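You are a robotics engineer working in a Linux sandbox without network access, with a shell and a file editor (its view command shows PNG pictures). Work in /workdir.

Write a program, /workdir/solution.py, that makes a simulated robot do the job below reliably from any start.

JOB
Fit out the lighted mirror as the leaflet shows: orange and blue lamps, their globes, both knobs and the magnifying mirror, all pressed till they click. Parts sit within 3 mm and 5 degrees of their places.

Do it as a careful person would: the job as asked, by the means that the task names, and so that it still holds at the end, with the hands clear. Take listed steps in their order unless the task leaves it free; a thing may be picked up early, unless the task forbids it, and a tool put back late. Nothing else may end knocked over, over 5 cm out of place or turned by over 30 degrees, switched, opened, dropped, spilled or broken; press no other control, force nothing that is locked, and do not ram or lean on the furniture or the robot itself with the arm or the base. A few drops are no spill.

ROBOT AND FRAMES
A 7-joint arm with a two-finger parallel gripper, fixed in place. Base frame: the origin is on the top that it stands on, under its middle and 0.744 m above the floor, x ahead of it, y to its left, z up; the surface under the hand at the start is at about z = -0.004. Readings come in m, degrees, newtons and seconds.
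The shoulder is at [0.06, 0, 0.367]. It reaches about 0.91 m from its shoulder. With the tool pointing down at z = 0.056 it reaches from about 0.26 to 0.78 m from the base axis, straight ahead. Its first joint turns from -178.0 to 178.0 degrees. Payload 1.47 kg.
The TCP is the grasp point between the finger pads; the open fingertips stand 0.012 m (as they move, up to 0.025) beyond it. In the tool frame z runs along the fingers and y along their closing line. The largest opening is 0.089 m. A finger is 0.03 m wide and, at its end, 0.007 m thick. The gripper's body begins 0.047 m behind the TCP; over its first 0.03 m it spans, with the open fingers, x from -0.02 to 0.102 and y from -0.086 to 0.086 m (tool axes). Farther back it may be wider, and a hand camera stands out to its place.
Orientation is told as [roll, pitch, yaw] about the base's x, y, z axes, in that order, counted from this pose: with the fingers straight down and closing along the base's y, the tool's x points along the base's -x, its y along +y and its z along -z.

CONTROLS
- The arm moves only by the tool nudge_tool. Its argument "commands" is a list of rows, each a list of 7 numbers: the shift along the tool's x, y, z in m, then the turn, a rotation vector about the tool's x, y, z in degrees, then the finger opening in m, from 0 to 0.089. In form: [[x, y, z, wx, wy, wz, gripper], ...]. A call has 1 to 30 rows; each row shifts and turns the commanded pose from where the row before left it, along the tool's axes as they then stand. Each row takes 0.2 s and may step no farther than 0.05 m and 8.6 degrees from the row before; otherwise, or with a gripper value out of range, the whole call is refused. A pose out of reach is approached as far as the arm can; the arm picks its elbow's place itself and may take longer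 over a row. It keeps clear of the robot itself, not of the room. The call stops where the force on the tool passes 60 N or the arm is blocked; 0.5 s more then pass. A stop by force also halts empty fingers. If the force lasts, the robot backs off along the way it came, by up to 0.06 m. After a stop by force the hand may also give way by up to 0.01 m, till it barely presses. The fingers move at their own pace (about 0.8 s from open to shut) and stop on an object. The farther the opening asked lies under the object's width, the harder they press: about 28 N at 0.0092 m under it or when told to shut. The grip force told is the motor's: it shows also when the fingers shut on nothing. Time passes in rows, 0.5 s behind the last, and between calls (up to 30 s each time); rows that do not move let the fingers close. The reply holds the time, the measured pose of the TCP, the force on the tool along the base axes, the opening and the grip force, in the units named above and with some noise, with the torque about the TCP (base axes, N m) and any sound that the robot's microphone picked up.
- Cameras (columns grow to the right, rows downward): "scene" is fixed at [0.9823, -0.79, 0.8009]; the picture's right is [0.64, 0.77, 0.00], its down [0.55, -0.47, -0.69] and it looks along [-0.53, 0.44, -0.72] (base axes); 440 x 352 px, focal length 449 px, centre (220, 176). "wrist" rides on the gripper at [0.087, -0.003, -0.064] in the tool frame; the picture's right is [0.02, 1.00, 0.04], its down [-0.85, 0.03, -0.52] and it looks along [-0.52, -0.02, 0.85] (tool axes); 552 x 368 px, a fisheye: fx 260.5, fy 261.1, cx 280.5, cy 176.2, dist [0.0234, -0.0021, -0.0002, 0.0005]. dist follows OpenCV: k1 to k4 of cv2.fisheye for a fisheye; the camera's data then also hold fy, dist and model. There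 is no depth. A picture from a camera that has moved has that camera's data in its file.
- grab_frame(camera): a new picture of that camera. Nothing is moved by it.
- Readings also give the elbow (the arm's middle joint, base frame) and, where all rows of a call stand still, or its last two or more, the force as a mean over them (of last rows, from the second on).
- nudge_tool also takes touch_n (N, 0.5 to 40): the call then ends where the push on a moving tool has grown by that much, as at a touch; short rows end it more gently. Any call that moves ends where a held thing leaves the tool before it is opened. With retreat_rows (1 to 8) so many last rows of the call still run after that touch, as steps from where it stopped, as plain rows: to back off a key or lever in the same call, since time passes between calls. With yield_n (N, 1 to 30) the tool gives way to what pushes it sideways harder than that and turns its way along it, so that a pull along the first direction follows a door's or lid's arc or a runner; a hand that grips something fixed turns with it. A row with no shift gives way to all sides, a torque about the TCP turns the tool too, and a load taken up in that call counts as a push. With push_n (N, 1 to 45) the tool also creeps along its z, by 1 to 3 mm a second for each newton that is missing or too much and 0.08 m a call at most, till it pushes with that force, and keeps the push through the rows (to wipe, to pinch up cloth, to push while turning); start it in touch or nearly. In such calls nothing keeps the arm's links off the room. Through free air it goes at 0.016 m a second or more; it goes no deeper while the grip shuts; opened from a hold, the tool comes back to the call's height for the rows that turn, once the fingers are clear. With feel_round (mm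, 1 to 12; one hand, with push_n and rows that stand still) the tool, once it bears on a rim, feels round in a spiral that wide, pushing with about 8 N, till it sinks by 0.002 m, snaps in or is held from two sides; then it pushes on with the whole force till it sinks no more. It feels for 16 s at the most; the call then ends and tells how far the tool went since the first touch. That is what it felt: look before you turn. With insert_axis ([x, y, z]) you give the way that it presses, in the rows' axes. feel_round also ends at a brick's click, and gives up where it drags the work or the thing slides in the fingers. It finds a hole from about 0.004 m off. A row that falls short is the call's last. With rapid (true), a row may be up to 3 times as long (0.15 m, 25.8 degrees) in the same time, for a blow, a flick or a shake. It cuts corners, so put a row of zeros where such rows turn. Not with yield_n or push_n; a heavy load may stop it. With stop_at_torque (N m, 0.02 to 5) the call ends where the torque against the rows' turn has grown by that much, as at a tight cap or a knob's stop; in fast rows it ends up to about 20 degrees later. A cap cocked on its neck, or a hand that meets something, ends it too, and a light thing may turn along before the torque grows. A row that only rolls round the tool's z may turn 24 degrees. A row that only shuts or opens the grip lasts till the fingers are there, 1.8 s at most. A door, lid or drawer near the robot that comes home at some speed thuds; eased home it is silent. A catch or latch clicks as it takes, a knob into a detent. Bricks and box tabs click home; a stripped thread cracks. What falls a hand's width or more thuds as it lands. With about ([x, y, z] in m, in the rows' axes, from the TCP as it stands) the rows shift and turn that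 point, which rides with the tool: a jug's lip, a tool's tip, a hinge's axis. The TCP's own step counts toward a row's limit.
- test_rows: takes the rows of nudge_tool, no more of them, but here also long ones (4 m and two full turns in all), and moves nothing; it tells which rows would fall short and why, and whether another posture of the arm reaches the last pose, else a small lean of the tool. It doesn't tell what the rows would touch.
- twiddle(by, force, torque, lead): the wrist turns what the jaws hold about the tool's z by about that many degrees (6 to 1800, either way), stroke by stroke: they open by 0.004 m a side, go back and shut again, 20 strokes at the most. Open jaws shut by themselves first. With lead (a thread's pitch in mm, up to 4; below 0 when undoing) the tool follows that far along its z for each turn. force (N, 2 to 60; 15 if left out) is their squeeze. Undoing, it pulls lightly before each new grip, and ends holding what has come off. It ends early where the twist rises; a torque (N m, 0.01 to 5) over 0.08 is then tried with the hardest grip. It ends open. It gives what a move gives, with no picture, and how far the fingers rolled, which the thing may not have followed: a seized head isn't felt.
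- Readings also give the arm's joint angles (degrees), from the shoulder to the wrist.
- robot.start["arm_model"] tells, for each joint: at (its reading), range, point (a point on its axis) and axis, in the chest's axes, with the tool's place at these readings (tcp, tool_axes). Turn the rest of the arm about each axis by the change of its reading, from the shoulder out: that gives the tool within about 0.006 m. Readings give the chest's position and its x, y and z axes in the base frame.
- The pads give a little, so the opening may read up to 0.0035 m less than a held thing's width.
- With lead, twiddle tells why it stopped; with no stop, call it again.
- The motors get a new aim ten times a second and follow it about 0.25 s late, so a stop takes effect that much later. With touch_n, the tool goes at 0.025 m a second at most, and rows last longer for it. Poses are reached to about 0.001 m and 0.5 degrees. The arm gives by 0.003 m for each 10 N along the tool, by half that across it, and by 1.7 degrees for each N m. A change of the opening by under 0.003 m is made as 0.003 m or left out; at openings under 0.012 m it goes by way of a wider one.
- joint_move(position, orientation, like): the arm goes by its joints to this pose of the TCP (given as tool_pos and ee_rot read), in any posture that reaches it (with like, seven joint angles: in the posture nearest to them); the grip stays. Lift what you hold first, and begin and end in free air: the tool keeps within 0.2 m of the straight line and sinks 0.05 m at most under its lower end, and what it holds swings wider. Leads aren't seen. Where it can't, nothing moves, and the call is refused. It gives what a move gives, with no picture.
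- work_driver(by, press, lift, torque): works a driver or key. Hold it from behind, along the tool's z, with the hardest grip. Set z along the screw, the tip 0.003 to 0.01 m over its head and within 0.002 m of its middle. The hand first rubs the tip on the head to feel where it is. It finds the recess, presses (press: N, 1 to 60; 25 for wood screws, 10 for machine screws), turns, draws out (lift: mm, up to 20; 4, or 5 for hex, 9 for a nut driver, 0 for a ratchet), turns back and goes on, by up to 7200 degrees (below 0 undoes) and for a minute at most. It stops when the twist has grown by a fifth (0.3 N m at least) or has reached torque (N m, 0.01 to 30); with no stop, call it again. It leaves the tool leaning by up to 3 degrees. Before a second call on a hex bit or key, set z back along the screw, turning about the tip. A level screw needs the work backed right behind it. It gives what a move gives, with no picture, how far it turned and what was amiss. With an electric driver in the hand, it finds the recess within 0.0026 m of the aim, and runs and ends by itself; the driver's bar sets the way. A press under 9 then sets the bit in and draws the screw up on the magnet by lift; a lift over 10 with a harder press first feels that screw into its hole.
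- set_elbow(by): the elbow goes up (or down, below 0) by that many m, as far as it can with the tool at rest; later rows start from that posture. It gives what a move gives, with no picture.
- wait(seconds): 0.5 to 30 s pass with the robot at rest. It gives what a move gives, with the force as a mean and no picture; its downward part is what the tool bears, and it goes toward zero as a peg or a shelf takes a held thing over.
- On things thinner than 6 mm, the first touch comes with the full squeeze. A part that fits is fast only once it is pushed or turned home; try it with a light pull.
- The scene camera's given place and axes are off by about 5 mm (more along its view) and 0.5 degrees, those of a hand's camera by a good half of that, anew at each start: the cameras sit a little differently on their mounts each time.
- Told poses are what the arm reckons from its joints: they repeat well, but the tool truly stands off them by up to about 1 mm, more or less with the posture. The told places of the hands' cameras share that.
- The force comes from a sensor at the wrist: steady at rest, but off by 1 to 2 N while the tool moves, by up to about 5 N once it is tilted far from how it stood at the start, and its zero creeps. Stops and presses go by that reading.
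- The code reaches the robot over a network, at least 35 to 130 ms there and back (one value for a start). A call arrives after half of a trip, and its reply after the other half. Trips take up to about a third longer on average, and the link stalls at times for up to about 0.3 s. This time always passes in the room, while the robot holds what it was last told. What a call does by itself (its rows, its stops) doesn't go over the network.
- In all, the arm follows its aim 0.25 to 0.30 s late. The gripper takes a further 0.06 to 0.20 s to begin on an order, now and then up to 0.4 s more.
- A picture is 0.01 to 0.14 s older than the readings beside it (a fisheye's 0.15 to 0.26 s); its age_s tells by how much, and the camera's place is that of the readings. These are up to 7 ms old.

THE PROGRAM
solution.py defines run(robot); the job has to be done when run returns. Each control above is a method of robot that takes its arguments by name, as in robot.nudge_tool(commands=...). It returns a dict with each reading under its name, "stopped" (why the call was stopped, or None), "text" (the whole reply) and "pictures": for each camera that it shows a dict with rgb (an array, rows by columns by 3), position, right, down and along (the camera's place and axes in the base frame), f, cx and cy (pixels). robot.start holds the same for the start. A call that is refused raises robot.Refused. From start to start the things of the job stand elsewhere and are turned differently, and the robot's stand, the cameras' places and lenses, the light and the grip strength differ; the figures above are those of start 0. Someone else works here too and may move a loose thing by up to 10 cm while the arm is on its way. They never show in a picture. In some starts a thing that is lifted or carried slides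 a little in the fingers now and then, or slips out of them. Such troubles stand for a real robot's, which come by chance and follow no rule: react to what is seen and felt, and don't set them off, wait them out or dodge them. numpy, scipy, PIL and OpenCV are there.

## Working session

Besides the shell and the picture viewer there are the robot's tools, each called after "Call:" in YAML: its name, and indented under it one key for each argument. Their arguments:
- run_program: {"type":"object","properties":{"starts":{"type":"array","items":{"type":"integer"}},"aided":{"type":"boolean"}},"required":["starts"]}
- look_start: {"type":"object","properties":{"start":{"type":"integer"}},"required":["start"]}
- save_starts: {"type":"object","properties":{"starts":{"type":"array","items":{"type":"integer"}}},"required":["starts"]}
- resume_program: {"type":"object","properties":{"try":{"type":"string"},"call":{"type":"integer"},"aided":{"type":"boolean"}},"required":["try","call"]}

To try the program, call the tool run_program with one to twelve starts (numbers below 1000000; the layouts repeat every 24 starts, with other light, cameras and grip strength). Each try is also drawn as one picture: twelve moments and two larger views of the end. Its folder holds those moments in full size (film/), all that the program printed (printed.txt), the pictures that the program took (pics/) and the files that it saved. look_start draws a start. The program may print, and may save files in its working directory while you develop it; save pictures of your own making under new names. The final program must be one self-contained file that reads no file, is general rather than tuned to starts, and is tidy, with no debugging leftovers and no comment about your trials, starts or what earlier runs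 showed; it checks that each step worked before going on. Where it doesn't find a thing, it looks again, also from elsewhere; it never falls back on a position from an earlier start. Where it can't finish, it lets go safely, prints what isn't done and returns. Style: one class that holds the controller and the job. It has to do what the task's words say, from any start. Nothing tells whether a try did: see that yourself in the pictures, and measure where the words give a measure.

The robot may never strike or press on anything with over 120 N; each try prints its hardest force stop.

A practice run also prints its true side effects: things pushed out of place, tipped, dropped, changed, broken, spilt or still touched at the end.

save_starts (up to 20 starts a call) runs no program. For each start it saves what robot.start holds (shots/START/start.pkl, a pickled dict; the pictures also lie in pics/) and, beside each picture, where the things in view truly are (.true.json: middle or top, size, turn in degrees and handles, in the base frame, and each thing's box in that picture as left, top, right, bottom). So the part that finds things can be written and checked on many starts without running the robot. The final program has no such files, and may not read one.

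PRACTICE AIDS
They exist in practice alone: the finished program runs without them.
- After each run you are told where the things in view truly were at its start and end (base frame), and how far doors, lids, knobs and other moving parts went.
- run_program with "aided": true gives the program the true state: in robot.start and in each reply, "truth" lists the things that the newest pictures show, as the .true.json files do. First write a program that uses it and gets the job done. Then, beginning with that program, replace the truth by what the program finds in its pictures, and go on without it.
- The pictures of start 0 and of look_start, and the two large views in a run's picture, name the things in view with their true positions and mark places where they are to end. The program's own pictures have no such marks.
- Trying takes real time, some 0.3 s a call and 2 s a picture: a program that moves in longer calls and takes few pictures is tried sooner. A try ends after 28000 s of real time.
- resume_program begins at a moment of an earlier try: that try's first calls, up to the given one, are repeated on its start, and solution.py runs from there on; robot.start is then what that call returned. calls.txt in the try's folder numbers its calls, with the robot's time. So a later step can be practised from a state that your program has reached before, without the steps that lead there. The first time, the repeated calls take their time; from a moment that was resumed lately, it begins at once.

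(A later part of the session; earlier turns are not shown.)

```bash
cd /workdir && cat src/a_head.py src/b_see.py
```

```text
"""Fit out the lighted mirror: lamps, globes, knobs and the magnifying mirror."""
from itertools import product
from types import SimpleNamespace as Record

import cv2
import numpy as np
from scipy import ndimage
from scipy.optimize import least_squares
from scipy.spatial import cKDTree
from scipy.spatial.transform import Rotation

MM = 0.001
EX, EY, UP = np.eye(3)
FINGERS_DOWN = np.diag([-1.0, 1.0, -1.0])
WIDE_OPEN = 0.089

# How the red, green and blue of a material stand out from grey surroundings.
TINTS = dict(air=(0, 0, 0), glass=(0, 0, 0), steel=(0, 0, 0), white=(0.15, 0.15, 0.15),
             brass=(0.5, 0.4, -0.9), orange=(0.9, 0, -0.9), blue=(-0.9, 0, 0.9), red=(0.9, -0.5, -0.4),
             slate=(-0.25, -0.2, 0.05), black=(-0.3, -0.2, -0.15))

# Round things as stacks of tubes: (from, to, inner radius, outer radius, material), in mm at unit scale.
LAMP_FOOT = [(0, 9.7, 0, 4.6, "steel"), (9.7, 16.2, 0, 7.2, "white")]
SHAPES = {
    "orange lamp": LAMP_FOOT + [(16.2, 31.8, 0, 6.8, "orange"), (31.8, 34.8, 0, 4.8, "orange")],
    "blue lamp": LAMP_FOOT + [(16.2, 31.8, 0, 6.8, "blue"), (31.8, 34.8, 0, 4.8, "blue")],
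    "globe": [(0, 10.4, 11.5, 14, "brass")],
    "red knob": [(0, 15.6, 0, 11.3, "red")],
    "black knob": [(0, 15.6, 0, 11.3, "black")],
    "magnifier": [(0, 12.2, 0, 6, "brass"), (12.2, 20.7, 20.6, 23, "brass"), (12.2, 20.7, 0, 20.6, "glass")],
    "holder": [(0, 9, 5.2, 7.5, "brass")],
    "socket": [(0, 1.5, 0, 15.8, "brass"), (1.5, 9.4, 0, 10.9, "brass"), (9.4, 9.7, 5.35, 10.3, "slate"),
               (9.4, 9.6, 0, 5.35, "black")],
    "pin": [(0, 11, 0, 2.6, "brass")],
}
BALL_AT, BALL_RADIUS = 23, 16.8

# Length and greatest radius of the things that lie about.
SIZES = {"orange lamp": (34.8, 7.2), "blue lamp": (34.8, 7.2), "globe": (42, 18.3), "red knob": (16, 11.6),
         "black knob": (16, 11.6), "magnifier": (21, 23), "holder": (9, 7.5)}

# The spots that give things away from above, plainest first: kind, material, inner and outer radius,
# the spot's place along the thing's axis, and the least likeness that is worth a closer fit.
SPOTS = [("red knob", "red", 0, 11, 8, 0.5), ("orange lamp", "orange", 0, 8, 25, 0.5),
         ("blue lamp", "blue", 0, 8, 25, 0.5), ("magnifier", "brass", 19, 23, 16, 0.22),
         ("globe", "brass", 11, 14, 5, 0.18), ("holder", "brass", 5, 8, 5, 0.15),
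         ("black knob", "black", 0, 11, 8, 0.3), ("globe", "brass", 0, 9, 6, 0.35)]

# Bounds on log(red / green) and log(green / blue) in the middle of a full spot.
HUES = dict(red=((0.45, -0.4), (2, 0.35)), orange=((0.18, 0.38), (1, 2)), blue=((-1.2, -0.8), (-0.2, -0.1)),
            black=((-0.17, -0.3), (0.17, 0.1)), brass=((-0.05, 0.18), (0.32, 1)))

# The mirror frame, from the middle of its face: x to the right, y toward its top, in mm at unit scale.
BORDER, GLASS = (-134.5, 134.5, -120, 120), (-76, 76, -68.5, 61.5)
THICKNESS = 24.8
WARM = [(-106, 91.5), (106, 91.5), (-106, -43.1), (106, -43.1)]
COOL = [(-35.5, 91.5), (35.5, 91.5), (-106, 24.2), (106, 24.2)]
DIMMER, TONE, SWIVEL = (-81.4, -90.4), (-18.8, -90.5), (58.4, -94.8)

# The leaflet's steps: part, seat, and the height of the part's foot over the face when it is home.
STEPS = ([("orange lamp", seat, 0) for seat in WARM] + [("blue lamp", seat, 0) for seat in COOL]
         + [("globe", seat, 2) for seat in sorted(WARM + COOL, reverse=True)]
         + [("red knob", TONE, 0), ("black knob", DIMMER, 0), ("magnifier", SWIVEL, 0)])


def unit(v):
    return v / (np.linalg.norm(v, axis=-1, keepdims=True) + 1e-12)


def norm(v):
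    return np.linalg.norm(v, axis=-1)


def level(v):
    """The horizontal part of a vector."""
    return v * [1, 1, 0]


def turn(axis, degrees):
    return Rotation.from_rotvec(np.asarray(axis) * np.radians(degrees)).as_matrix()


def heading(v):
    return np.degrees(np.arctan2(v[1], v[0]))


def tool(yaw, pitch=0.0, roll=0.0):
    """Tool axes: the wrist leans toward the heading yaw by pitch, which lifts the camera on the far side."""
    return turn(UP, yaw) @ turn(EY, pitch) @ turn(EX, roll) @ FINGERS_DOWN


def fingertip(gap):
    """How far the fingertips stand beyond the TCP at this opening."""
    return MM * np.interp(gap / MM, [0, 15, 30, 45, 60, 75, 89], [24.3, 25, 24.7, 23.6, 20.8, 17, 12.2])


def hand_boxes(gap):
    """Middles and half sizes, in tool axes, of the boxes that make up the hand; the pads come first."""
    y, z = gap / MM / 2, fingertip(gap) / MM
    finger = [(-15, 15, y, y + 7, z - 42, z), (-9, 9, y + 7, y + 14, z - 52, z - 10),
              (-13, 13, y, y + 30, z - 70, z - 46), (-15, 15, 0, min(y + 52, 86), -95, z - 62)]
    boxes = [(a, b, side * c, side * d, e, f) for a, b, c, d, e, f in finger for side in (1, -1)]
    boxes += [(-22, 30, -54, 54, -100, -47), (-40, 40, -54, 54, -170, -90), (-60, -35, -25, 25, -123, -86),
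              (30, 100, -8, 8, -105, -76), (82, 106, -16, 16, -85, -57), (100, 118, -16, 16, -95, -72)]
    ends = np.array(boxes).reshape(-1, 3, 2) * MM
    return ends.mean(2), np.ptp(ends, axis=2) / 2


def make_shot(picture, tool_pos, tool_rot, gap):
    """A wrist picture with its lens, its pose as told, and a mask of what the hand leaves free."""
    axes = Rotation.from_matrix(np.transpose([picture[k] for k in ("right", "down", "along")])).as_matrix()
    shot = Record(rgb=cv2.GaussianBlur(picture["rgb"].astype("f4"), (0, 0), 0.7) + 8, tool_rot=tool_rot,
                  pos=np.array(picture["position"]), axes=axes, lens=[*picture["dist"][::-1], 1],
                  focal=np.array([picture["f"], picture["fy"]]),
                  centre=np.array([picture["cx"], picture["cy"]]) - 0.5)
    shot.told = shot.pos, shot.axes
    rows, cols = np.indices(shot.rgb.shape[:2])
    free = (np.hypot(cols - shot.centre[0], rows - shot.centre[1]) < 1.04 * shot.focal[0]).astype("u1")
    lattice = np.array(list(product(np.linspace(-1, 1, 5), repeat=3)))
    for middle, half in list(zip(*hand_boxes(gap)))[:9]:
        pixels = project(shot, tool_pos + (middle + half * lattice) @ tool_rot.T)
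        cv2.fillConvexPoly(free, cv2.convexHull(pixels.round().astype("i4")), 0)
    shot.free = cv2.erode(free, np.ones((13, 13))).astype("f4")
    return shot


def remount(shot, error):
    """Correct a shot's pose by the shift and turn of the camera on its bracket."""
    shot.pos = shot.told[0] + shot.tool_rot @ error[:3]
    shot.axes = shot.told[1] @ Rotation.from_rotvec(error[3:6]).as_matrix()
    return shot


def project(shot, points):
    d = (points - shot.pos) @ shot.axes
    r = np.hypot(d[..., 0], d[..., 1]) + 1e-12
    angle = np.arctan2(r, d[..., 2])
    return shot.centre + shot.focal * d[..., :2] * (angle * np.polyval(shot.lens, angle ** 2) / r)[..., None]


def sample(shot, points):
    """Colours at a 2-D array of points, and whether each is in free view."""
    pixels = project(shot, points).astype("f4")
    return (cv2.remap(shot.rgb, pixels, None, cv2.INTER_LINEAR, borderMode=cv2.BORDER_REPLICATE),
            cv2.remap(shot.free, pixels, None, cv2.INTER_NEAREST))


def plane(middle, reach, step):
    """A level square grid of points round a middle."""
    ticks = np.arange(-round(reach / step), round(reach / step) + 1) * step
    return middle + ticks[:, None, None] * EX + ticks[None, :, None] * EY


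def first_material(tubes, eye, points):
    """The material that each ray from the eye through a point meets first, all in the shape's own axes."""
    ray = unit(points - eye)
    flat = (ray[:, :2] ** 2).sum(1) + 1e-12
    nearest = -(ray[:, :2] @ eye[:2]) / flat
    miss = eye[:2] @ eye[:2] - nearest ** 2 * flat
    depth, material = np.full(len(ray), np.inf), np.zeros(len(ray), int)
    for low, high, inner, outer, name in tubes:
        caps = np.sort([(s - eye[2]) / (ray[:, 2] + 1e-12) for s in (low, high)], axis=0)
        bore, chord = (np.sqrt(np.maximum(r * r - miss, 0) / flat) for r in (inner, outer))
        enter = np.maximum(caps[0], nearest - chord)
        enter = np.where(abs(enter - nearest) < bore, nearest + bore, enter)
        hit = enter < np.minimum(np.minimum(caps[1], nearest + chord), depth)
        depth[hit], material[hit] = enter[hit], list(TINTS).index(name)
    return material


def outline(tubes, eye, ball=None):
    """Visible edges of a round shape, in its own axes: rows of point, normal and expected colour step."""
    toward = unit(level(eye) + 1e-6 * EX)
    aside = np.cross(UP, toward)
    points, tangents = [], []
    for s, r in {(s, r) for tube in tubes for s in tube[:2] for r in tube[2:4] if r}:
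        angle = np.linspace(0, 2 * np.pi, int(8 + 1.6 * r), endpoint=False)[:, None]
        radial = np.cos(angle) * toward + np.sin(angle) * aside
        points += list(s * UP + r * radial)
        tangents += list(np.cross(UP, radial))
    for (low, high, _, r, _), side in product(tubes, (1, -1)):
        for s in np.arange(low + 1, high - 0.5, 1.7):
            points.append(s * UP + r * (side * aside + toward * r / max(norm(eye[:2]), 3 * r)))
            tangents.append(UP)
    points = np.array(points)
    normals = unit(np.cross(tangents, eye - points))
    inside, outside = (first_material(tubes, eye, points + step * normals) for step in (-0.3, 0.3))
    tints = np.array(list(TINTS.values()))
    edges = np.c_[points, normals, tints[inside] - tints[outside]][inside != outside]
    if ball is not None:
        view, angle = unit(eye - ball * UP), np.linspace(0, 2 * np.pi, 36, endpoint=False)[:, None]
        radial = np.cos(angle) * np.cross(aside, view) + np.sin(angle) * aside
        rim = ball * UP + radial * BALL_RADIUS / np.sqrt(1 - (BALL_RADIUS / norm(eye - ball * UP)) ** 2)
        seen = (first_material(tubes, eye, rim) == 0) & (radial[:, 2] > -0.7)
        edges = np.r_[edges, np.c_[rim, radial, np.full_like(rim, 0.3)][seen]]
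    return edges


def edge_score(shots, edges, pos, rot, scale, pixels, squash=np.arcsinh):
    """Mean contrast across the edges (one set for each shot), for a batch of poses."""
    total, count = 0, 10
    for shot, rows in zip(shots, edges):
        points = pos[:, None] + rows[:, :3] * scale * MM @ rot.transpose(0, 2, 1)
        step = rows[:, 3:6] @ rot.transpose(0, 2, 1) * (pixels / shot.focal[0] * norm(points - shot.pos))[..., None]
        (inside, free_in), (outside, free_out) = sample(shot, points - step), sample(shot, points + step)
        change = (inside - outside) / (inside + outside)
        contrast = squash(((change * rows[:, 6:]).sum(-1) + 0.2 * norm(change)) / 0.04)
        total = total + (contrast * free_in * free_out).sum(1)
        count = count + (free_in * free_out).sum(1)
    return total / count


def fit(shots, edges_from, pos, rot, scale, spread, pivot=0.0, rounds=15):
    """Move a pose till the outline lies on the pictures' edges; gives position, axes and score.

    Each row of spread is a motion (shift, then turn about the pivot on the thing's axis) to be searched."""
    random = np.random.default_rng(0)
    middle, cover = pos + pivot * rot[:, 2], np.eye(len(spread))
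    for i in range(rounds):
        if i % 4 == 0:
            edges = [edges_from((shot.pos - pos) @ rot / (scale * MM)) for shot in shots]
        draws = random.multivariate_normal(np.zeros(len(spread)), cover, 20 * len(spread))
        moves = draws @ spread
        rots = Rotation.from_rotvec(moves[:, 3:]).as_matrix() @ rot
        scores = edge_score(shots, edges, middle + moves[:, :3] - pivot * rots[:, :, 2], rots, scale,
                            max(1.2, 3 * 0.8 ** i))
        best = draws[np.argsort(-scores)[:len(draws) // 8]]
        cover = 0.3 * cover + 0.7 * best.T @ best / len(best)
        move = best.mean(0) @ spread
        middle, rot = middle + move[:3], Rotation.from_rotvec(move[3:]).as_matrix() @ rot
        pos = middle - pivot * rot[:, 2]
    return pos, rot, edge_score(shots, edges, pos[None], rot[None], scale, 1.5, lambda c: np.tanh(c).clip(0) ** 2)[0]


def motions(shifts=(), turns=()):
    """Rows for fit's spread, from shifts in mm and turns in degrees."""
    return np.array([[*np.multiply(s, MM), 0, 0, 0] for s in shifts] + [[0, 0, 0, *np.radians(t)] for t in turns])
```

```bash
cd /workdir && cat src/c_frame.py src/d_parts.py
```

```text
def edges_of(kind):
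    return lambda eye: outline(SHAPES[kind], eye, BALL_AT if kind == "globe" else None)


def frame_edges(eye, done):
    """Visible edges of the mirror frame with the parts of the done steps on it."""
    rows = []
    for (left, right, low, high), sign in ((BORDER, 0.3), (GLASS, -0.3)):
        for t in np.linspace(0.08, 0.92, 24):
            x, y = left + t * (right - left), low + t * (high - low)
            rows += [(px, py, 0, nx, ny, 0, sign, sign, sign) for px, py, nx, ny in
                     ((x, low, 0, -1), (x, high, 0, 1), (left, y, -1, 0), (right, y, 1, 0))]
    for seat in WARM + COOL + [DIMMER, TONE, SWIVEL]:
        tubes = SHAPES["socket" if seat in WARM + COOL else "pin"] + [
            (tube[0] + foot, tube[1] + foot, *tube[2:]) for kind, at, foot in done if at == seat
            for tube in SHAPES[kind]]
        rows += list(outline(tubes, eye - [*seat, 0]) + np.pad(seat, (0, 7)))
    return np.array(rows)


def match_frame(shot, height):
    """Rough position and axes of the frame: its white border is matched against a view from above."""
    step, reach = 4, 38
    grid = plane(np.array([*shot.pos[:2], height]), 0.6, step * MM)
    rgb, free = sample(shot, grid)
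    pale = rgb.min(2)
    pale = np.where(free > 0, pale, np.median(pale[free > 0]))
    best = (-1,)
    for yaw in range(0, 360, 3):
        xy = (plane(0, reach * step, step) @ turn(UP, yaw))[..., :2]
        border, glass = (((xy > box[::2]) & (xy < box[1::2])).all(-1) for box in (BORDER, GLASS))
        sockets = norm(xy[:, :, None] - (WARM + COOL)).min(-1) < 14
        template = cv2.GaussianBlur((1.0 * border - 0.8 * glass - 1.5 * sockets).astype("f4"), (0, 0), 1)
        _, score, _, (col, row) = cv2.minMaxLoc(cv2.matchTemplate(pale, template, cv2.TM_CCOEFF_NORMED))
        best = max(best, (score, yaw, row + reach, col + reach))
    return grid[best[2:]], turn(UP, best[1])


def calibrate(shots, frame, face_height):
    """Adjust the camera's mount and the frame's place and size together to the sockets seen in many shots."""
    seats = np.c_[WARM + COOL, np.full(8, 7)] * MM
    sightings = []
    for shot, seat in product(shots, seats):
        foot = frame.pos + frame.rot @ level(seat) * frame.scale
        foot, _, score = fit([shot], edges_of("socket"), foot, np.eye(3), frame.scale,
                             motions([3 * EX, 3 * EY]), rounds=12)
        if score > 0.6 and sample(shot, plane(foot, 0.02, 0.01))[1].all():
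            sightings.append((shot, seat, project(shot, foot + seat[2] * frame.scale * UP)))

    def misfit(x):
        rot = turn(UP, x[9]) @ frame.rot
        seen = [project(remount(shot, x), x[6:9] + rot @ seat * x[10]) - pixel for shot, seat, pixel in sightings]
        return np.r_[np.ravel(seen), x[:3] / 0.01, x[3:6] / 0.02, (x[8] - face_height) / MM * np.ones(16)]

    x = least_squares(misfit, np.r_[np.zeros(6), frame.pos[:2], face_height, 0, frame.scale],
                      loss="soft_l1", f_scale=0.5, x_scale="jac").x
    return x[:6], Record(pos=x[6:9], rot=turn(UP, x[9]) @ frame.rot, scale=x[10])


def raised_points(shots, floor):
    """Points on whatever stands above the floor height, from three shots taken side by side."""
    step = 2 * MM
    grid = plane(np.array([*shots[0].pos[:2], floor]), 0.56, step)
    views = []
    for shot in shots:
        rgb, free = sample(shot, grid)
        grey = np.log(rgb.sum(2))
        views.append((cv2.GaussianBlur(grey, (0, 0), 0.8) - cv2.GaussianBlur(grey, (0, 0), 4), free))

    def pool(image):
        return cv2.GaussianBlur(image, (0, 0), 3)

    first, free = views[0]
    heights = np.arange(-0.1, 0.3, 0.004)
    power, costs = pool(first ** 2), np.zeros((len(heights), *first.shape), "f4")
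    for (cost, height), (shot, view) in product(zip(costs, heights), zip(shots[1:], views[1:])):
        base = shots[0].pos - shot.pos
        shift = base[:2] * height / (shot.pos[2] - floor - height) / step
        moved, seen = (cv2.warpAffine(image, np.c_[np.eye(2), -shift[::-1]], first.shape) for image in view)
        cost += np.where(seen > 0.5, pool((first - moved) ** 2) / (power + pool(moved ** 2) + 1e-5), 0.3)
    height = heights[costs.argmin(0)]
    rival = np.where(abs(heights[:, None, None] - height) > 0.04, costs, 9).min(0)
    sure = (costs.min(0) < 0.2) & (rival > 2 * costs.min(0)) & (abs(first) > 0.012) & (first ** 2 > power)
    sure &= (free > 0) & (height > 0.02) & (height < heights[-1])
    points = (grid + (shots[0].pos - grid) * (height / (shots[0].pos[2] - floor))[..., None])[sure]
    return points[cKDTree(points).query_ball_point(points, 0.015, return_length=True) > 12]


def axes_along(axis):
    """Axes whose z is the given direction."""
    return turn(UP, heading(axis)) @ turn(EY, np.degrees(np.arccos(np.clip(axis[2], -1, 1))))


def mosaic(shots, grid):
    """Colours on a grid of points, each taken mostly from the shots that look straightest down on it."""
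    total, weights = 0, 0
    for shot in shots:
        rgb, free = sample(shot, grid)
        weight = (free * unit(shot.pos - grid)[..., 2] ** 10 + 1e-9)[..., None]
        total, weights = total + rgb * weight, weights + weight
    return (total / weights).astype("f4")


def standing_out(rgb):
    """How small things differ from their surroundings in a mosaic, mostly in hue."""
    around = cv2.medianBlur((rgb * 0.95).astype("u1"), 35) / 0.95 + 0.5
    image = np.log(rgb / around)
    return image - 0.75 * image.mean(2, keepdims=True)


def likeness(image, material, inner, outer, step):
    """How much each place of the image looks like a ring or disc of the material."""
    radius = norm(plane(0, outer + 4, step))
    window = (radius <= outer + 4).astype("f4")
    spot = cv2.GaussianBlur(((radius >= inner) & (radius <= outer)).astype("f4"), (0, 0), 1.2 / step)
    spot = (spot - spot.sum() / window.sum()) * window
    tint = unit(TINTS[material] - 0.75 * np.mean(TINTS[material], keepdims=True))
    variance = (cv2.filter2D(image ** 2, -1, window) - cv2.filter2D(image, -1, window) ** 2 / window.sum()).sum(2)
    return cv2.filter2D(image @ tint, -1, spot) / norm(spot.ravel()) / np.sqrt(variance + 4e-4 * window.sum())


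def fit_part(shots, kind, middle, axis, scale, shift, tilt):
    """The part that best fits the shots near a first guess, searched by these mm and degrees."""
    rot, half = axes_along(axis), SIZES[kind][0] / 2 * scale * MM
    spread = motions(np.eye(3) * shift, tilt * rot.T[:2] if tilt else ())
    pos, rot, score = fit(shots, edges_of(kind), middle - half * axis, rot, scale, spread, half)
    return Record(kind=kind, middle=pos + half * rot[:, 2], axis=rot[:, 2], score=score)


def best_shots(shots, point, count):
    """The nearest shots that show a point freely."""
    free = [shot for shot in shots if sample(shot, plane(point, 0.015, 0.015))[1].all()]
    return sorted(free, key=lambda shot: norm(shot.pos - point))[:count]


def part_at(shots, kind, ground, along, scale):
    """The best fit of a thing that stands or lies with its spot over a point of the ground."""
    length, radius = np.multiply(SIZES[kind], scale * MM)
    poses = [(ground + length / 2 * UP, UP)]
    for yaw in range(0, 360, 20) if kind not in ("holder", "magnifier") else ():
        axis = turn(UP, yaw) @ EX
        poses.append((ground + radius * UP + (length / 2 - along * scale * MM) * axis, axis))
    jitter, trials = plane(0, 3 * MM, 1.5 * MM).reshape(-1, 3), []
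    for middle, axis in poses:
        pos, rot = middle - length / 2 * axis, axes_along(axis)
        edges = [edges_of(kind)((shot.pos - pos) @ rot / (scale * MM)) for shot in shots[:2]]
        scores = edge_score(shots, edges, pos + jitter, rot[None], scale, 2)
        trials.append((scores.max(), middle + jitter[scores.argmax()], axis))
    standing = fit_part(shots, kind, *trials[0][1:], scale, (2, 2, 4), 0)
    lying = [fit_part(shots, kind, middle, axis, scale, (2, 2, 4), 10)
             for _, middle, axis in sorted(trials[1:], key=lambda trial: -trial[0])[:2]]
    odds = -0.3 if "lamp" in kind else 0.1 if "knob" in kind else 0.03
    return max([standing] + lying, key=lambda part: part.score + odds * (part is standing))


def core(part, scale):
    """A few points down the middle of a part."""
    length, radius = SIZES[part.kind]
    return part.middle + np.linspace(-1, 1, 5)[:, None] * max(0, length / 2 - 0.6 * radius) * scale * MM * part.axis


def find_parts(shots, grid, allowed, scale):
    """The things that lie on the allowed places of a grid of ground points, surest first."""
    rgb, step = mosaic(shots, grid + 7 * MM * UP), norm(grid[1, 0, :2] - grid[0, 0, :2])
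    image, hues = standing_out(rgb), -np.diff(np.log(cv2.GaussianBlur(rgb, (0, 0), 2)))
    fits, parts = [], []
    for kind, material, inner, outer, along, least in SPOTS:
        like = likeness(image, material, inner, outer, step / MM / scale)
        hue_fits = (inner > 0) | ((hues > HUES[material][0]) & (hues < HUES[material][1])).all(2)
        peaks = np.argwhere((like == ndimage.maximum_filter(like, 9)) & (like > least) & allowed & hue_fits)
        for peak in sorted(map(tuple, peaks), key=lambda peak: -like[peak])[:20 if material == "brass" else 8]:
            views = best_shots(shots, grid[peak], 4)
            if len(views) > 1 and not any(part.score > 0.8 and norm(level(core(part, scale) - grid[peak])).min()
                                          < 0.8 * SIZES[part.kind][1] * MM for part in fits):
                fits.append(part_at(views, kind, grid[peak], along, scale))
                fits[-1].like = like[peak]
    for part in sorted(fits, key=lambda part: -part.score):
        if part.score > 0.5 and all(norm(core(part, scale)[:, None] - core(other, scale)).min()
                                    > 0.6 * (SIZES[part.kind][1] + SIZES[other.kind][1]) * MM for other in parts):
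            parts.append(part)
    return parts
```

```bash
cd /workdir && cat base.py kin.py dev.py; cat t5.py t6.py t11.py t12.py t13.py
```

```text
import time, pickle
import numpy as np, cv2
from scipy.spatial.transform import Rotation as Rot
R0=np.diag([-1.,1.,-1.])
def rv(v): return Rot.from_rotvec(np.asarray(v,float)).as_matrix()
def rz(a): return rv([0,0,np.radians(a)])
def ry(a): return rv([0,np.radians(a),0])
def rx(a): return rv([np.radians(a),0,0])
def tool(yaw,pitch=0,roll=0): return rz(yaw)@ry(pitch)@rx(roll)@R0
class B:
    def __init__(s,robot):
        s.r=robot; s.take(robot.start); s.n=0
    def take(s,o):
        s.o=o; s.p=np.array(o['tool_pos']); s.R=Rot.from_euler('xyz',o['ee_rot'],degrees=True).as_matrix()@R0
        if not hasattr(s,'g'): s.g=0.089 if o['finger_force']<1 else 0.0
        return o
    def log(s,tag=''):
        o=s.o
        print(tag,'t',o['clock'],o['tool_pos'],o['ee_rot'],'F',o['ft_force'],'T',o.get('torque'),'gap',o['finger_gap'],o['finger_force'],'q',o['joint angles'],o['stopped'],{k:o[k] for k in o if k not in ('clock','tool_pos','ee_rot','ft_force','torque','finger_gap','finger_force','joint angles','stopped','text','pictures','elbow','chest position','chest axes','truth','arm_model')})
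    def rows(s,p,R,step=0.04,turn=8.0):
        w=Rot.from_matrix(s.R.T@R).as_rotvec()
        n=int(max(1,np.ceil(np.linalg.norm(p-s.p)/step),np.ceil(np.degrees(np.linalg.norm(w))/turn)))
        out=[];Rc=s.R
        for i in range(n):
            out.append([*(Rc.T@(p-s.p)/n),*np.degrees(w/n),s.g]); Rc=Rc@rv(w/n)
        return [[float(x) for x in r] for r in out]
    def go(s,p,R=None,step=0.04,**k):
        p=np.array(p,float); R=s.R if R is None else R
        rows=s.rows(p,R,step)
        for i in range(0,len(rows),30):
            s.take(s.r.nudge_tool(commands=rows[i:i+30],**k))
            if s.o['stopped']: break
        return s.o
    def grip(s,g):
        s.g=g; return s.take(s.r.nudge_tool(commands=[[0,0,0,0,0,0,g]]))
    def jm(s,p,R,like=None):
        e=Rot.from_matrix(R@R0).as_euler('xyz',degrees=True)
        k={} if like is None else {'like':[float(x) for x in like]}
        return s.take(s.r.joint_move(position=[float(x) for x in p],orientation=[float(x) for x in e],**k))
    def snap(s,name,cam='wrist'):
        o=s.r.grab_frame(camera=cam); c=dict(o['pictures'][cam])
        c['p']=s.p; c['R']=s.R; c['truth']=o.get('truth'); c['gap']=s.o['finger_gap']
        pickle.dump(c,open(f'{name}.pkl','wb')); cv2.imwrite(f'{name}.png',c['rgb'][...,::-1]); return c
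    def view(s,target,R,dist):
        cam=np.array([.087,-.003,-.064]); ax=np.array([-.52,-.02,.85])
        return np.array(target)-R@(cam+ax*dist)
import numpy as np
from scipy.spatial.transform import Rotation as Rot
def rv(v): return Rot.from_rotvec(np.asarray(v,float)).as_matrix()
class Kin:
    def __init__(s,st):
        m=st['arm_model']; C=np.array(st['chest axes']).T; c=np.array(st['chest position'])
        s.q0=np.radians(m['at']); s.lim=np.radians(m['range'])
        s.P=np.array(m['point'])@C.T+c; A=np.array(m['axis'])@C.T; s.A=A/np.linalg.norm(A,axis=1)[:,None]
        s.t=C@m['tcp']+c; s.T=C@np.array(m['tool_axes']).T
        s.K=np.array([np.cross(np.eye(3),a) for a in s.A]); s.K2=s.K@s.K
    def fk(s,q):
        d=q-s.q0; Rs=np.eye(3)+np.sin(d)[:,None,None]*s.K+(1-np.cos(d))[:,None,None]*s.K2
        R=np.eye(3); t=np.zeros(3); P=[];A=[]
        for i in range(7):
            P.append(R@s.P[i]+t); A.append(R@s.A[i])
            R=R@Rs[i]; t=P[-1]-R@s.P[i]
        return R@s.t+t,R@s.T,np.array(P),np.array(A)
    def ik(s,p,R,q,lock3=True):
        q=q.copy()
        for it in range(60):
            t,T,P,A=s.fk(q)
            e=np.r_[p-t,0.3*Rot.from_matrix(R@T.T).as_rotvec()]
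            if np.linalg.norm(e)<1e-4: return q
            J=np.r_[np.cross(A,t-P).T,0.3*A.T]
            if lock3: J[:,2]=0
            dq=J.T@np.linalg.solve(J@J.T+1e-4*np.eye(6),e)
            q+=dq*min(1,.4/np.abs(dq).max())
        return None
    def solve(s,p,R):
        az=np.arctan2(p[1],p[0]-.06); yaw=np.arctan2(-R[0,1],R[1,1])
        q=s.ik(np.array(p),R,np.array([az,0,0,1.3,0,1.2,(az-yaw)%(2*np.pi)-np.pi]))
        return None if q is None else np.degrees((q+np.pi)%(2*np.pi)-np.pi)
import glob,pickle,time,sys
for _f in sorted(glob.glob('/workdir/src/*.py')): exec(compile(open(_f).read(),_f,'exec'))
from mont import mont
np.set_printoptions(precision=2,suppress=True,linewidth=190)
ST=(0,1,3,5,8,9,12,13,15,18,22,23)
def load(f,err=None):
    c=pickle.load(open(f,'rb')); s=make_shot(c,c['p'],c['R'],c.get('gap',.089)); s.raw=c
    return s if err is None else remount(s,err)
def truth(st): return pickle.load(open(f'runs/008_start{st}/start.pkl','rb'))['truth']
def draw(sh,ef,pos,rot,scale,half=.03,n=240,mid=None,marks=True):
    E=ef((sh.pos-pos)@rot/(scale*MM)); P=pos+E[:,:3]*scale*MM@rot.T
    C=(P.max(0)+P.min(0))/2 if mid is None else mid
    z=unit(C-sh.pos); x=unit(np.cross(sh.axes[:,1],z)); y=np.cross(z,x); g=np.linspace(-half,half,n); A,B=np.meshgrid(g,g)
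    im=cv2.remap(sh.raw['rgb'][...,::-1].copy(),project(sh,C+A[...,None]*x+B[...,None]*y).astype('f4'),None,cv2.INTER_CUBIC)
    D=P-sh.pos; D=D*(norm(C-sh.pos)/(D@z))[:,None]
    if marks:
        for a,b in zip(D@x,D@y): cv2.circle(im,(int(round((a/half+1)*(n-1)/2)),int(round((b/half+1)*(n-1)/2))),1,(0,255,0),-1)
    return im
from dev import *
cal=pickle.load(open('cal.pkl','rb')); out={}
for st in ST:
    t=time.time(); fr=truth(st)[0]
    o=load(f'runs/008_start{st}/o.pkl'); p,R=match_frame(o,.028); t1=time.time()-t
    ef=lambda e:frame_edges(e,[])
    S=[load(f'runs/008_start{st}/{n}.pkl') for n in ('c0','c1','c2','c3','s00','s10','s11','s12','s20','o')]
    p1,R1,sc=fit(S[:4],ef,p,R,1,motions(5*np.eye(3),[2*UP])); t2=time.time()-t
    s=fr['size'][0]/.27; z=np.mean([fr['foot_top_z'][0]+.0248*s,fr['foot_top_z'][1]-.0118*s,fr['centre'][2]+.0065*s])
    err,F=calibrate(S,Record(pos=p1,rot=R1,scale=1),z); out[st]=err,F
    one=[fit([q],ef,F.pos,F.rot,F.scale,motions([3*EX,3*EY],[UP])) for q in S[:4]]
    print(st,(p-fr['centre'])[:2]*1e3,round(heading(R[:,0])-fr['yaw']),'%.2f'%sc,(F.pos-[*fr['centre'][:2],z])*1e3,'%.1f %.3f'%(heading(F.rot[:,0])-fr['yaw'],F.scale/s),err[:3]*1e3,np.degrees(err[3:]),'one',np.array([norm(a[0]-F.pos)*1e3 for a in one]),'%.2f'%min(a[2] for a in one),'t %.1f %.1f %.1f'%(t1,t2,time.time()-t))
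pickle.dump(out,open('cal2.pkl','wb'))
from dev import *
cal=pickle.load(open('cal2.pkl','rb')); ims=[]; out={}
for st in ST[:12]:
    err,F=cal[st]; floor=F.pos[2]-.0248*F.scale-.008; t=time.time()
    T=[[load(f'runs/008_start{st}/s{i}{j}.pkl',err) for j in range(3)] for i in range(3)]
    P=np.concatenate([raised_points(t_,floor) for t_ in T]); out[st]=P
    C=np.array([F.pos[0]-.05,F.pos[1],floor]); g=plane(C,.6,.002)
    V=[sample(t_[0],g) for t_ in T]; W=np.array([v[1]/norm(g-t_[0].pos)**8+1e-9 for v,t_ in zip(V,T)])
    im=(sum(v[0]*w[...,None] for v,w in zip(V,W))/W.sum(0)[...,None]*.7).astype('u1')[...,::-1].copy()
    P=P[np.argsort(P[:,2])]; ij=((P-C)[:,:2]/.002+300).round().astype(int).clip(0,600)
    im[ij[:,0],ij[:,1]]=cv2.applyColorMap(((P[:,2]-floor)/.3*255).astype('u1')[None],cv2.COLORMAP_JET)[0]
    ims.append(im[80:470]); print(st,len(P),round(time.time()-t,1),[np.round(s.pos[2],4) for s in T[0]])
mont(ims,'v/a.png',3,1,ST); pickle.dump(out,open('cloud.pkl','wb'))
from dev import *
cal=pickle.load(open('cal2.pkl','rb')); res={}; cloud=pickle.load(open('cloud.pkl','rb'))
for st in [int(a) for a in sys.argv[2:]]:
    t=time.time(); err,F=cal[st]; sc=F.scale; mat=F.pos[2]-.0248*sc
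    S=[load(f'runs/008_start{st}/s{i}{j}.pkl',err) for j in range(3) for i in range(3)]
    g=np.array([F.pos[0],F.pos[1],mat-.004])+plane(0,.66,.0015)[:,280:720]@F.rot.T
    tall=cKDTree(cloud[st][cloud[st][:,2]>mat+.055][:,:2])
    ok=~(abs((g-F.pos)@F.rot)[...,:2]<[.135,.12]).all(-1)&(tall.query(g[...,:2],distance_upper_bound=.01)[0]>.008)
    res[st]=find_parts(S,g,ok,sc),mosaic(S,g+.007*UP).clip(0,255).astype('u1'),g[0,0],F; print(round(time.time()-t),end=' ')
pickle.dump(res,open(sys.argv[1],'wb'))
from dev import *
res={**pickle.load(open('d1.pkl','rb')),**pickle.load(open('d2.pkl','rb'))}
for kind in SIZES:
    print(kind); L=[]
    for st,(out,M,g0,F) in res.items():
        T=[t for t in truth(st) if t['name']==dict(globe='lamp globe').get(kind,kind.replace('orange','warm').replace('blue','cool'))]
        P=sorted([p for p in out if p.kind==kind],key=lambda p:-p.score)
        hit=[any(norm(p.middle[:2]-t['centre'][:2])<.006 and (t['tilt']<30)==(p.axis[2]>.8) for t in T) for p in P]
        L.append('%d: '%st+('%d/%d min %d '%(sum(hit),len(T),100*min([p.score for p,h in zip(P,hit) if h],default=0)) if T else '')+' '.join('%d%s%d'%(p.like*100,'|' if p.axis[2]>.8 else '_',p.score*100) for p,h in list(zip(P,hit))[6 if kind=='holder' else 0:] if not h))
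    print('  '+'; '.join(L))
from dev import *
res={**pickle.load(open('d1.pkl','rb')),**pickle.load(open('d2.pkl','rb'))}; ims=[]
COL={'orange lamp':(0,128,255),'blue lamp':(255,0,0),'black knob':(0,0,0),'globe':(0,255,0),'red knob':(0,0,255),'magnifier':(255,0,255),'holder':(0,255,255)}
for st in map(int,sys.argv[1:]):
    out,M,g0,F=res[st]; im=M.transpose(1,0,2)[...,::-1].copy(); px=lambda p:tuple(int(x) for x in ((p-g0)@F.rot/.0015)[:2])
    for p in out:
        cv2.circle(im,px(p.middle),int(max(SIZES[p.kind][1],SIZES[p.kind][0]/2)/1.5+3),COL[p.kind],1); cv2.line(im,px(p.middle+p.axis*.02),px(p.middle+p.axis*.035),COL[p.kind],1)
        if p.kind!='holder': cv2.putText(im,'%d'%(p.score*100),px(p.middle+F.rot@[.022,0,0]),0,.35,COL[p.kind])
    ims+=[im]
mont(ims,'v/a.png',2,1,sys.argv[1:])
```

```bash
cd /workdir && cat exp019.py | tail -90; cat mont.py up.py; ls runs/008_start0 runs/012_start0 runs/019_start0
```

```text
        az=np.arctan2(p[1],p[0]-.06); yaw=np.arctan2(-R[0,1],R[1,1])
        q=s.ik(np.array(p),R,np.array([az,0,0,1.3,0,1.2,(az-yaw)%(2*np.pi)-np.pi]))
        return None if q is None else np.degrees((q+np.pi)%(2*np.pi)-np.pi)
import time, pickle
import numpy as np, cv2
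from scipy.spatial.transform import Rotation as Rot
R0=np.diag([-1.,1.,-1.])
def rv(v): return Rot.from_rotvec(np.asarray(v,float)).as_matrix()
def rz(a): return rv([0,0,np.radians(a)])
def ry(a): return rv([0,np.radians(a),0])
def rx(a): return rv([np.radians(a),0,0])
def tool(yaw,pitch=0,roll=0): return rz(yaw)@ry(pitch)@rx(roll)@R0
class B:
    def __init__(s,robot):
        s.r=robot; s.take(robot.start); s.n=0
    def take(s,o):
        s.o=o; s.p=np.array(o['tool_pos']); s.R=Rot.from_euler('xyz',o['ee_rot'],degrees=True).as_matrix()@R0
        if not hasattr(s,'g'): s.g=0.089 if o['finger_force']<1 else 0.0
        return o
    def log(s,tag=''):
        o=s.o
        print(tag,'t',o['clock'],o['tool_pos'],o['ee_rot'],'F',o['ft_force'],'T',o.get('torque'),'gap',o['finger_gap'],o['finger_force'],'q',o['joint angles'],o['stopped'],{k:o[k] for k in o if k not in ('clock','tool_pos','ee_rot','ft_force','torque','finger_gap','finger_force','joint angles','stopped','text','pictures','elbow','chest position','chest axes','truth','arm_model')})
    def rows(s,p,R,step=0.04,turn=8.0):
        w=Rot.from_matrix(s.R.T@R).as_rotvec()
        n=int(max(1,np.ceil(np.linalg.norm(p-s.p)/step),np.ceil(np.degrees(np.linalg.norm(w))/turn)))
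        out=[];Rc=s.R
        for i in range(n):
            out.append([*(Rc.T@(p-s.p)/n),*np.degrees(w/n),s.g]); Rc=Rc@rv(w/n)
        return [[float(x) for x in r] for r in out]
    def go(s,p,R=None,step=0.04,**k):
        p=np.array(p,float); R=s.R if R is None else R
        rows=s.rows(p,R,step)
        for i in range(0,len(rows),30):
            s.take(s.r.nudge_tool(commands=rows[i:i+30],**k))
            if s.o['stopped']: break
        return s.o
    def grip(s,g):
        s.g=g; return s.take(s.r.nudge_tool(commands=[[0,0,0,0,0,0,g]]))
    def jm(s,p,R,like=None):
        e=Rot.from_matrix(R@R0).as_euler('xyz',degrees=True)
        k={} if like is None else {'like':[float(x) for x in like]}
        return s.take(s.r.joint_move(position=[float(x) for x in p],orientation=[float(x) for x in e],**k))
    def snap(s,name,cam='wrist'):
        o=s.r.grab_frame(camera=cam); c=dict(o['pictures'][cam])
        c['p']=s.p; c['R']=s.R; c['truth']=o.get('truth'); c['gap']=s.o['finger_gap']
        pickle.dump(c,open(f'{name}.pkl','wb')); cv2.imwrite(f'{name}.png',c['rgb'][...,::-1]); return c
    def view(s,target,R,dist):
        cam=np.array([.087,-.003,-.064]); ax=np.array([-.52,-.02,.85])
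        return np.array(target)-R@(cam+ax*dist)
def run(robot):
    b=B(robot); k=Kin(robot.start); UP=np.array([0,0,1.])
    KN=('clock','tool_pos','ee_rot','ft_force','torque','finger_gap','finger_force','joint angles','elbow','joints allow','chest','mean')
    def L(t=''): print(t,(b.p*1000).round(1),b.o['ft_force'],b.o['finger_gap'],[l[:130] for l in b.o['text'].split('\n') if not l.startswith(KN) and 'as much as was asked' not in l])
    def jm(p,R,q=None,d=0):
        q=k.solve(p,R) if q is None else q
        try: b.jm(p,R,q)
        except robot.Refused as e:
            print('refused',e)
            qm=(q+b.o['joint angles'])/2; jm(*k.fk(np.radians(qm))[:2],qm,d+1); jm(p,R,q,d+1)
    def pick(p,R,g):
        jm(p+.1*UP,R); b.grip(g); b.go(p+.01*UP,R); b.go(p,R,step=.003,touch_n=4); b.grip(0); L('grip'); b.go(b.p+.1*UP)
    def step(d,n=1): b.take(robot.nudge_tool(commands=[[*map(float,b.R.T@d),0,0,0,b.g]]*n+[[0]*6+[b.g]]*2))
    R=tool(180,0); v=rz(97)@[0,1,0]
    S7=np.array([.5198,-.1668,0]); S6=S7+.0673*v
    def probe(S,t):
        p=S+.065*UP
        b.go(p+.07*UP,R); b.go(p+.014*UP,R); b.go(p-.006*UP,R,step=.001,touch_n=6); L(t); b.go(b.p+.07*UP,R)
    def press(S,z):
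        c=S+(z+.0243)*UP
        b.go(c+.03*UP,R); b.grip(0); b.go(c-.005*UP,R,step=.002,touch_n=3); L('touch')
        rad=S/np.linalg.norm(S)
        for i in range(12):
            step(-.003*UP-.0016*rad)
            if b.o['ft_force'][2]>45 or b.o.get('heard'): break
        L('pressed'); b.go(c+.05*UP,R)
    S7=np.array([.5191,-.1665,0]); S6=S7+.0673*v; S5=S6+.0673*v; u=rz(97)[:,0]
    def put(G,S):
        pick(np.array(G),R,.055); p=S+.065*UP
        b.go(p+.07*UP,R); b.go(p+.014*UP,R); b.go(p-.006*UP,R,step=.001,touch_n=6); L('down'); b.grip(.05); b.go(b.p+.07*UP,R); press(S,.074)
    def lamp(yaw,c,S,y2=90):
        R1=tool(yaw,50); a=rz(yaw)[:,0]; c=np.array(c)
        p=c+.0105*a-.0067*UP-R1@[-.015,0,.025]; ref=R1.T@(c-.0177*a-p); pick(p,R1,.03)
        R2=tool(y2,-40); p=S+.031*UP-R2@ref; jm(p+.1*UP,R2); b.go(p+.014*UP,R2); b.snap('l%d'%yaw); b.go(p-.003*UP,R2,step=.001,touch_n=3); L('lamp')
        b.take(robot.nudge_tool(commands=[[0]*7]*5,feel_round=4,push_n=22,insert_axis=[float(x) for x in -b.R.T@UP])); L('feel')
        b.grip(.028); b.go(b.p+.08*UP)
        jm(S+.14*UP,R); press(S,.065)
    lamp(51,[.457,.100,.0032],S6)
    put([.4833,-.4865,.038],S6)
    lamp(238,[.419,.011,.0112],S5)
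    put([.3985,-.478,.038],S5)
import sys,cv2,numpy as np
def mont(files,out,cols=3,s=1.0,labels=None):
    ims=[cv2.imread(f) if isinstance(f,str) else f for f in files]
    ims=[cv2.resize(i,None,fx=s,fy=s,interpolation=cv2.INTER_CUBIC) for i in ims]
    h=max(i.shape[0] for i in ims); w=max(i.shape[1] for i in ims)
    rows=(len(ims)+cols-1)//cols
    M=np.zeros((rows*h,cols*w,3),np.uint8)
    for k,i in enumerate(ims):
        r,c=divmod(k,cols); M[r*h:r*h+i.shape[0],c*w:c*w+i.shape[1]]=i
        t=labels[k] if labels else (files[k][-24:] if isinstance(files[k],str) else str(k))
        cv2.putText(M,str(t),(c*w+3,r*h+14),cv2.FONT_HERSHEY_SIMPLEX,0.45,(0,255,255),1)
    cv2.imwrite(out,M)
if __name__=='__main__':
    mont(sys.argv[4:],sys.argv[1],int(sys.argv[2]),float(sys.argv[3]))
import sys,cv2
f=sys.argv[1]; s=float(sys.argv[2]); im=cv2.imread(f)
if len(sys.argv)>4:
    x0,y0,x1,y1=map(int,sys.argv[4:8]); im=im[y0:y1,x0:x1]
cv2.imwrite(sys.argv[3],cv2.resize(im,None,fx=s,fy=s,interpolation=cv2.INTER_CUBIC))
runs/008_start0:
c0.pkl
c0.png
c1.pkl
c1.png
c2.pkl
c2.png
c3.pkl
c3.png
calls.txt
film
film.png
o.pkl
o.png
p0.pkl
p0.png
p1.pkl
p1.png
p3.pkl
p3.png
pics
printed.txt
s00.pkl
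s00.png
s01.pkl
s01.png
s02.pkl
s02.png
s10.pkl
s10.png
s11.pkl
s11.png
s12.pkl
s12.png
s20.pkl
s20.png
s21.pkl
s21.png
s22.pkl
s22.png
scene.pkl
scene.png
solution.py
start.pkl

runs/012_start0:
calls.txt
end.pkl
end.png
film
film.png
globe.pkl
globe.png
globe2.pkl
globe2.png
knob.pkl
knob.png
knob2.pkl
knob2.png
lamp.pkl
lamp.png
lamp2.pkl
lamp2.png
mag.pkl
mag.png
mag2.pkl
mag2.png
pics
printed.txt
solution.py

runs/019_start0:
calls.txt
film
film.png
l238.pkl
l238.png
l51.pkl
l51.png
pics
printed.txt
solution.py
```

View /workdir/start0/pics/000_scene.png

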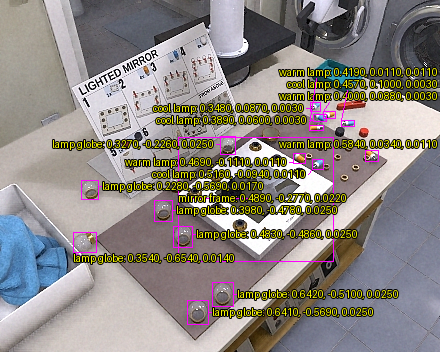

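```bash
cd /workdir && python3 t13.py 0 9 12 18 22 23
```

```text
(no output)
```

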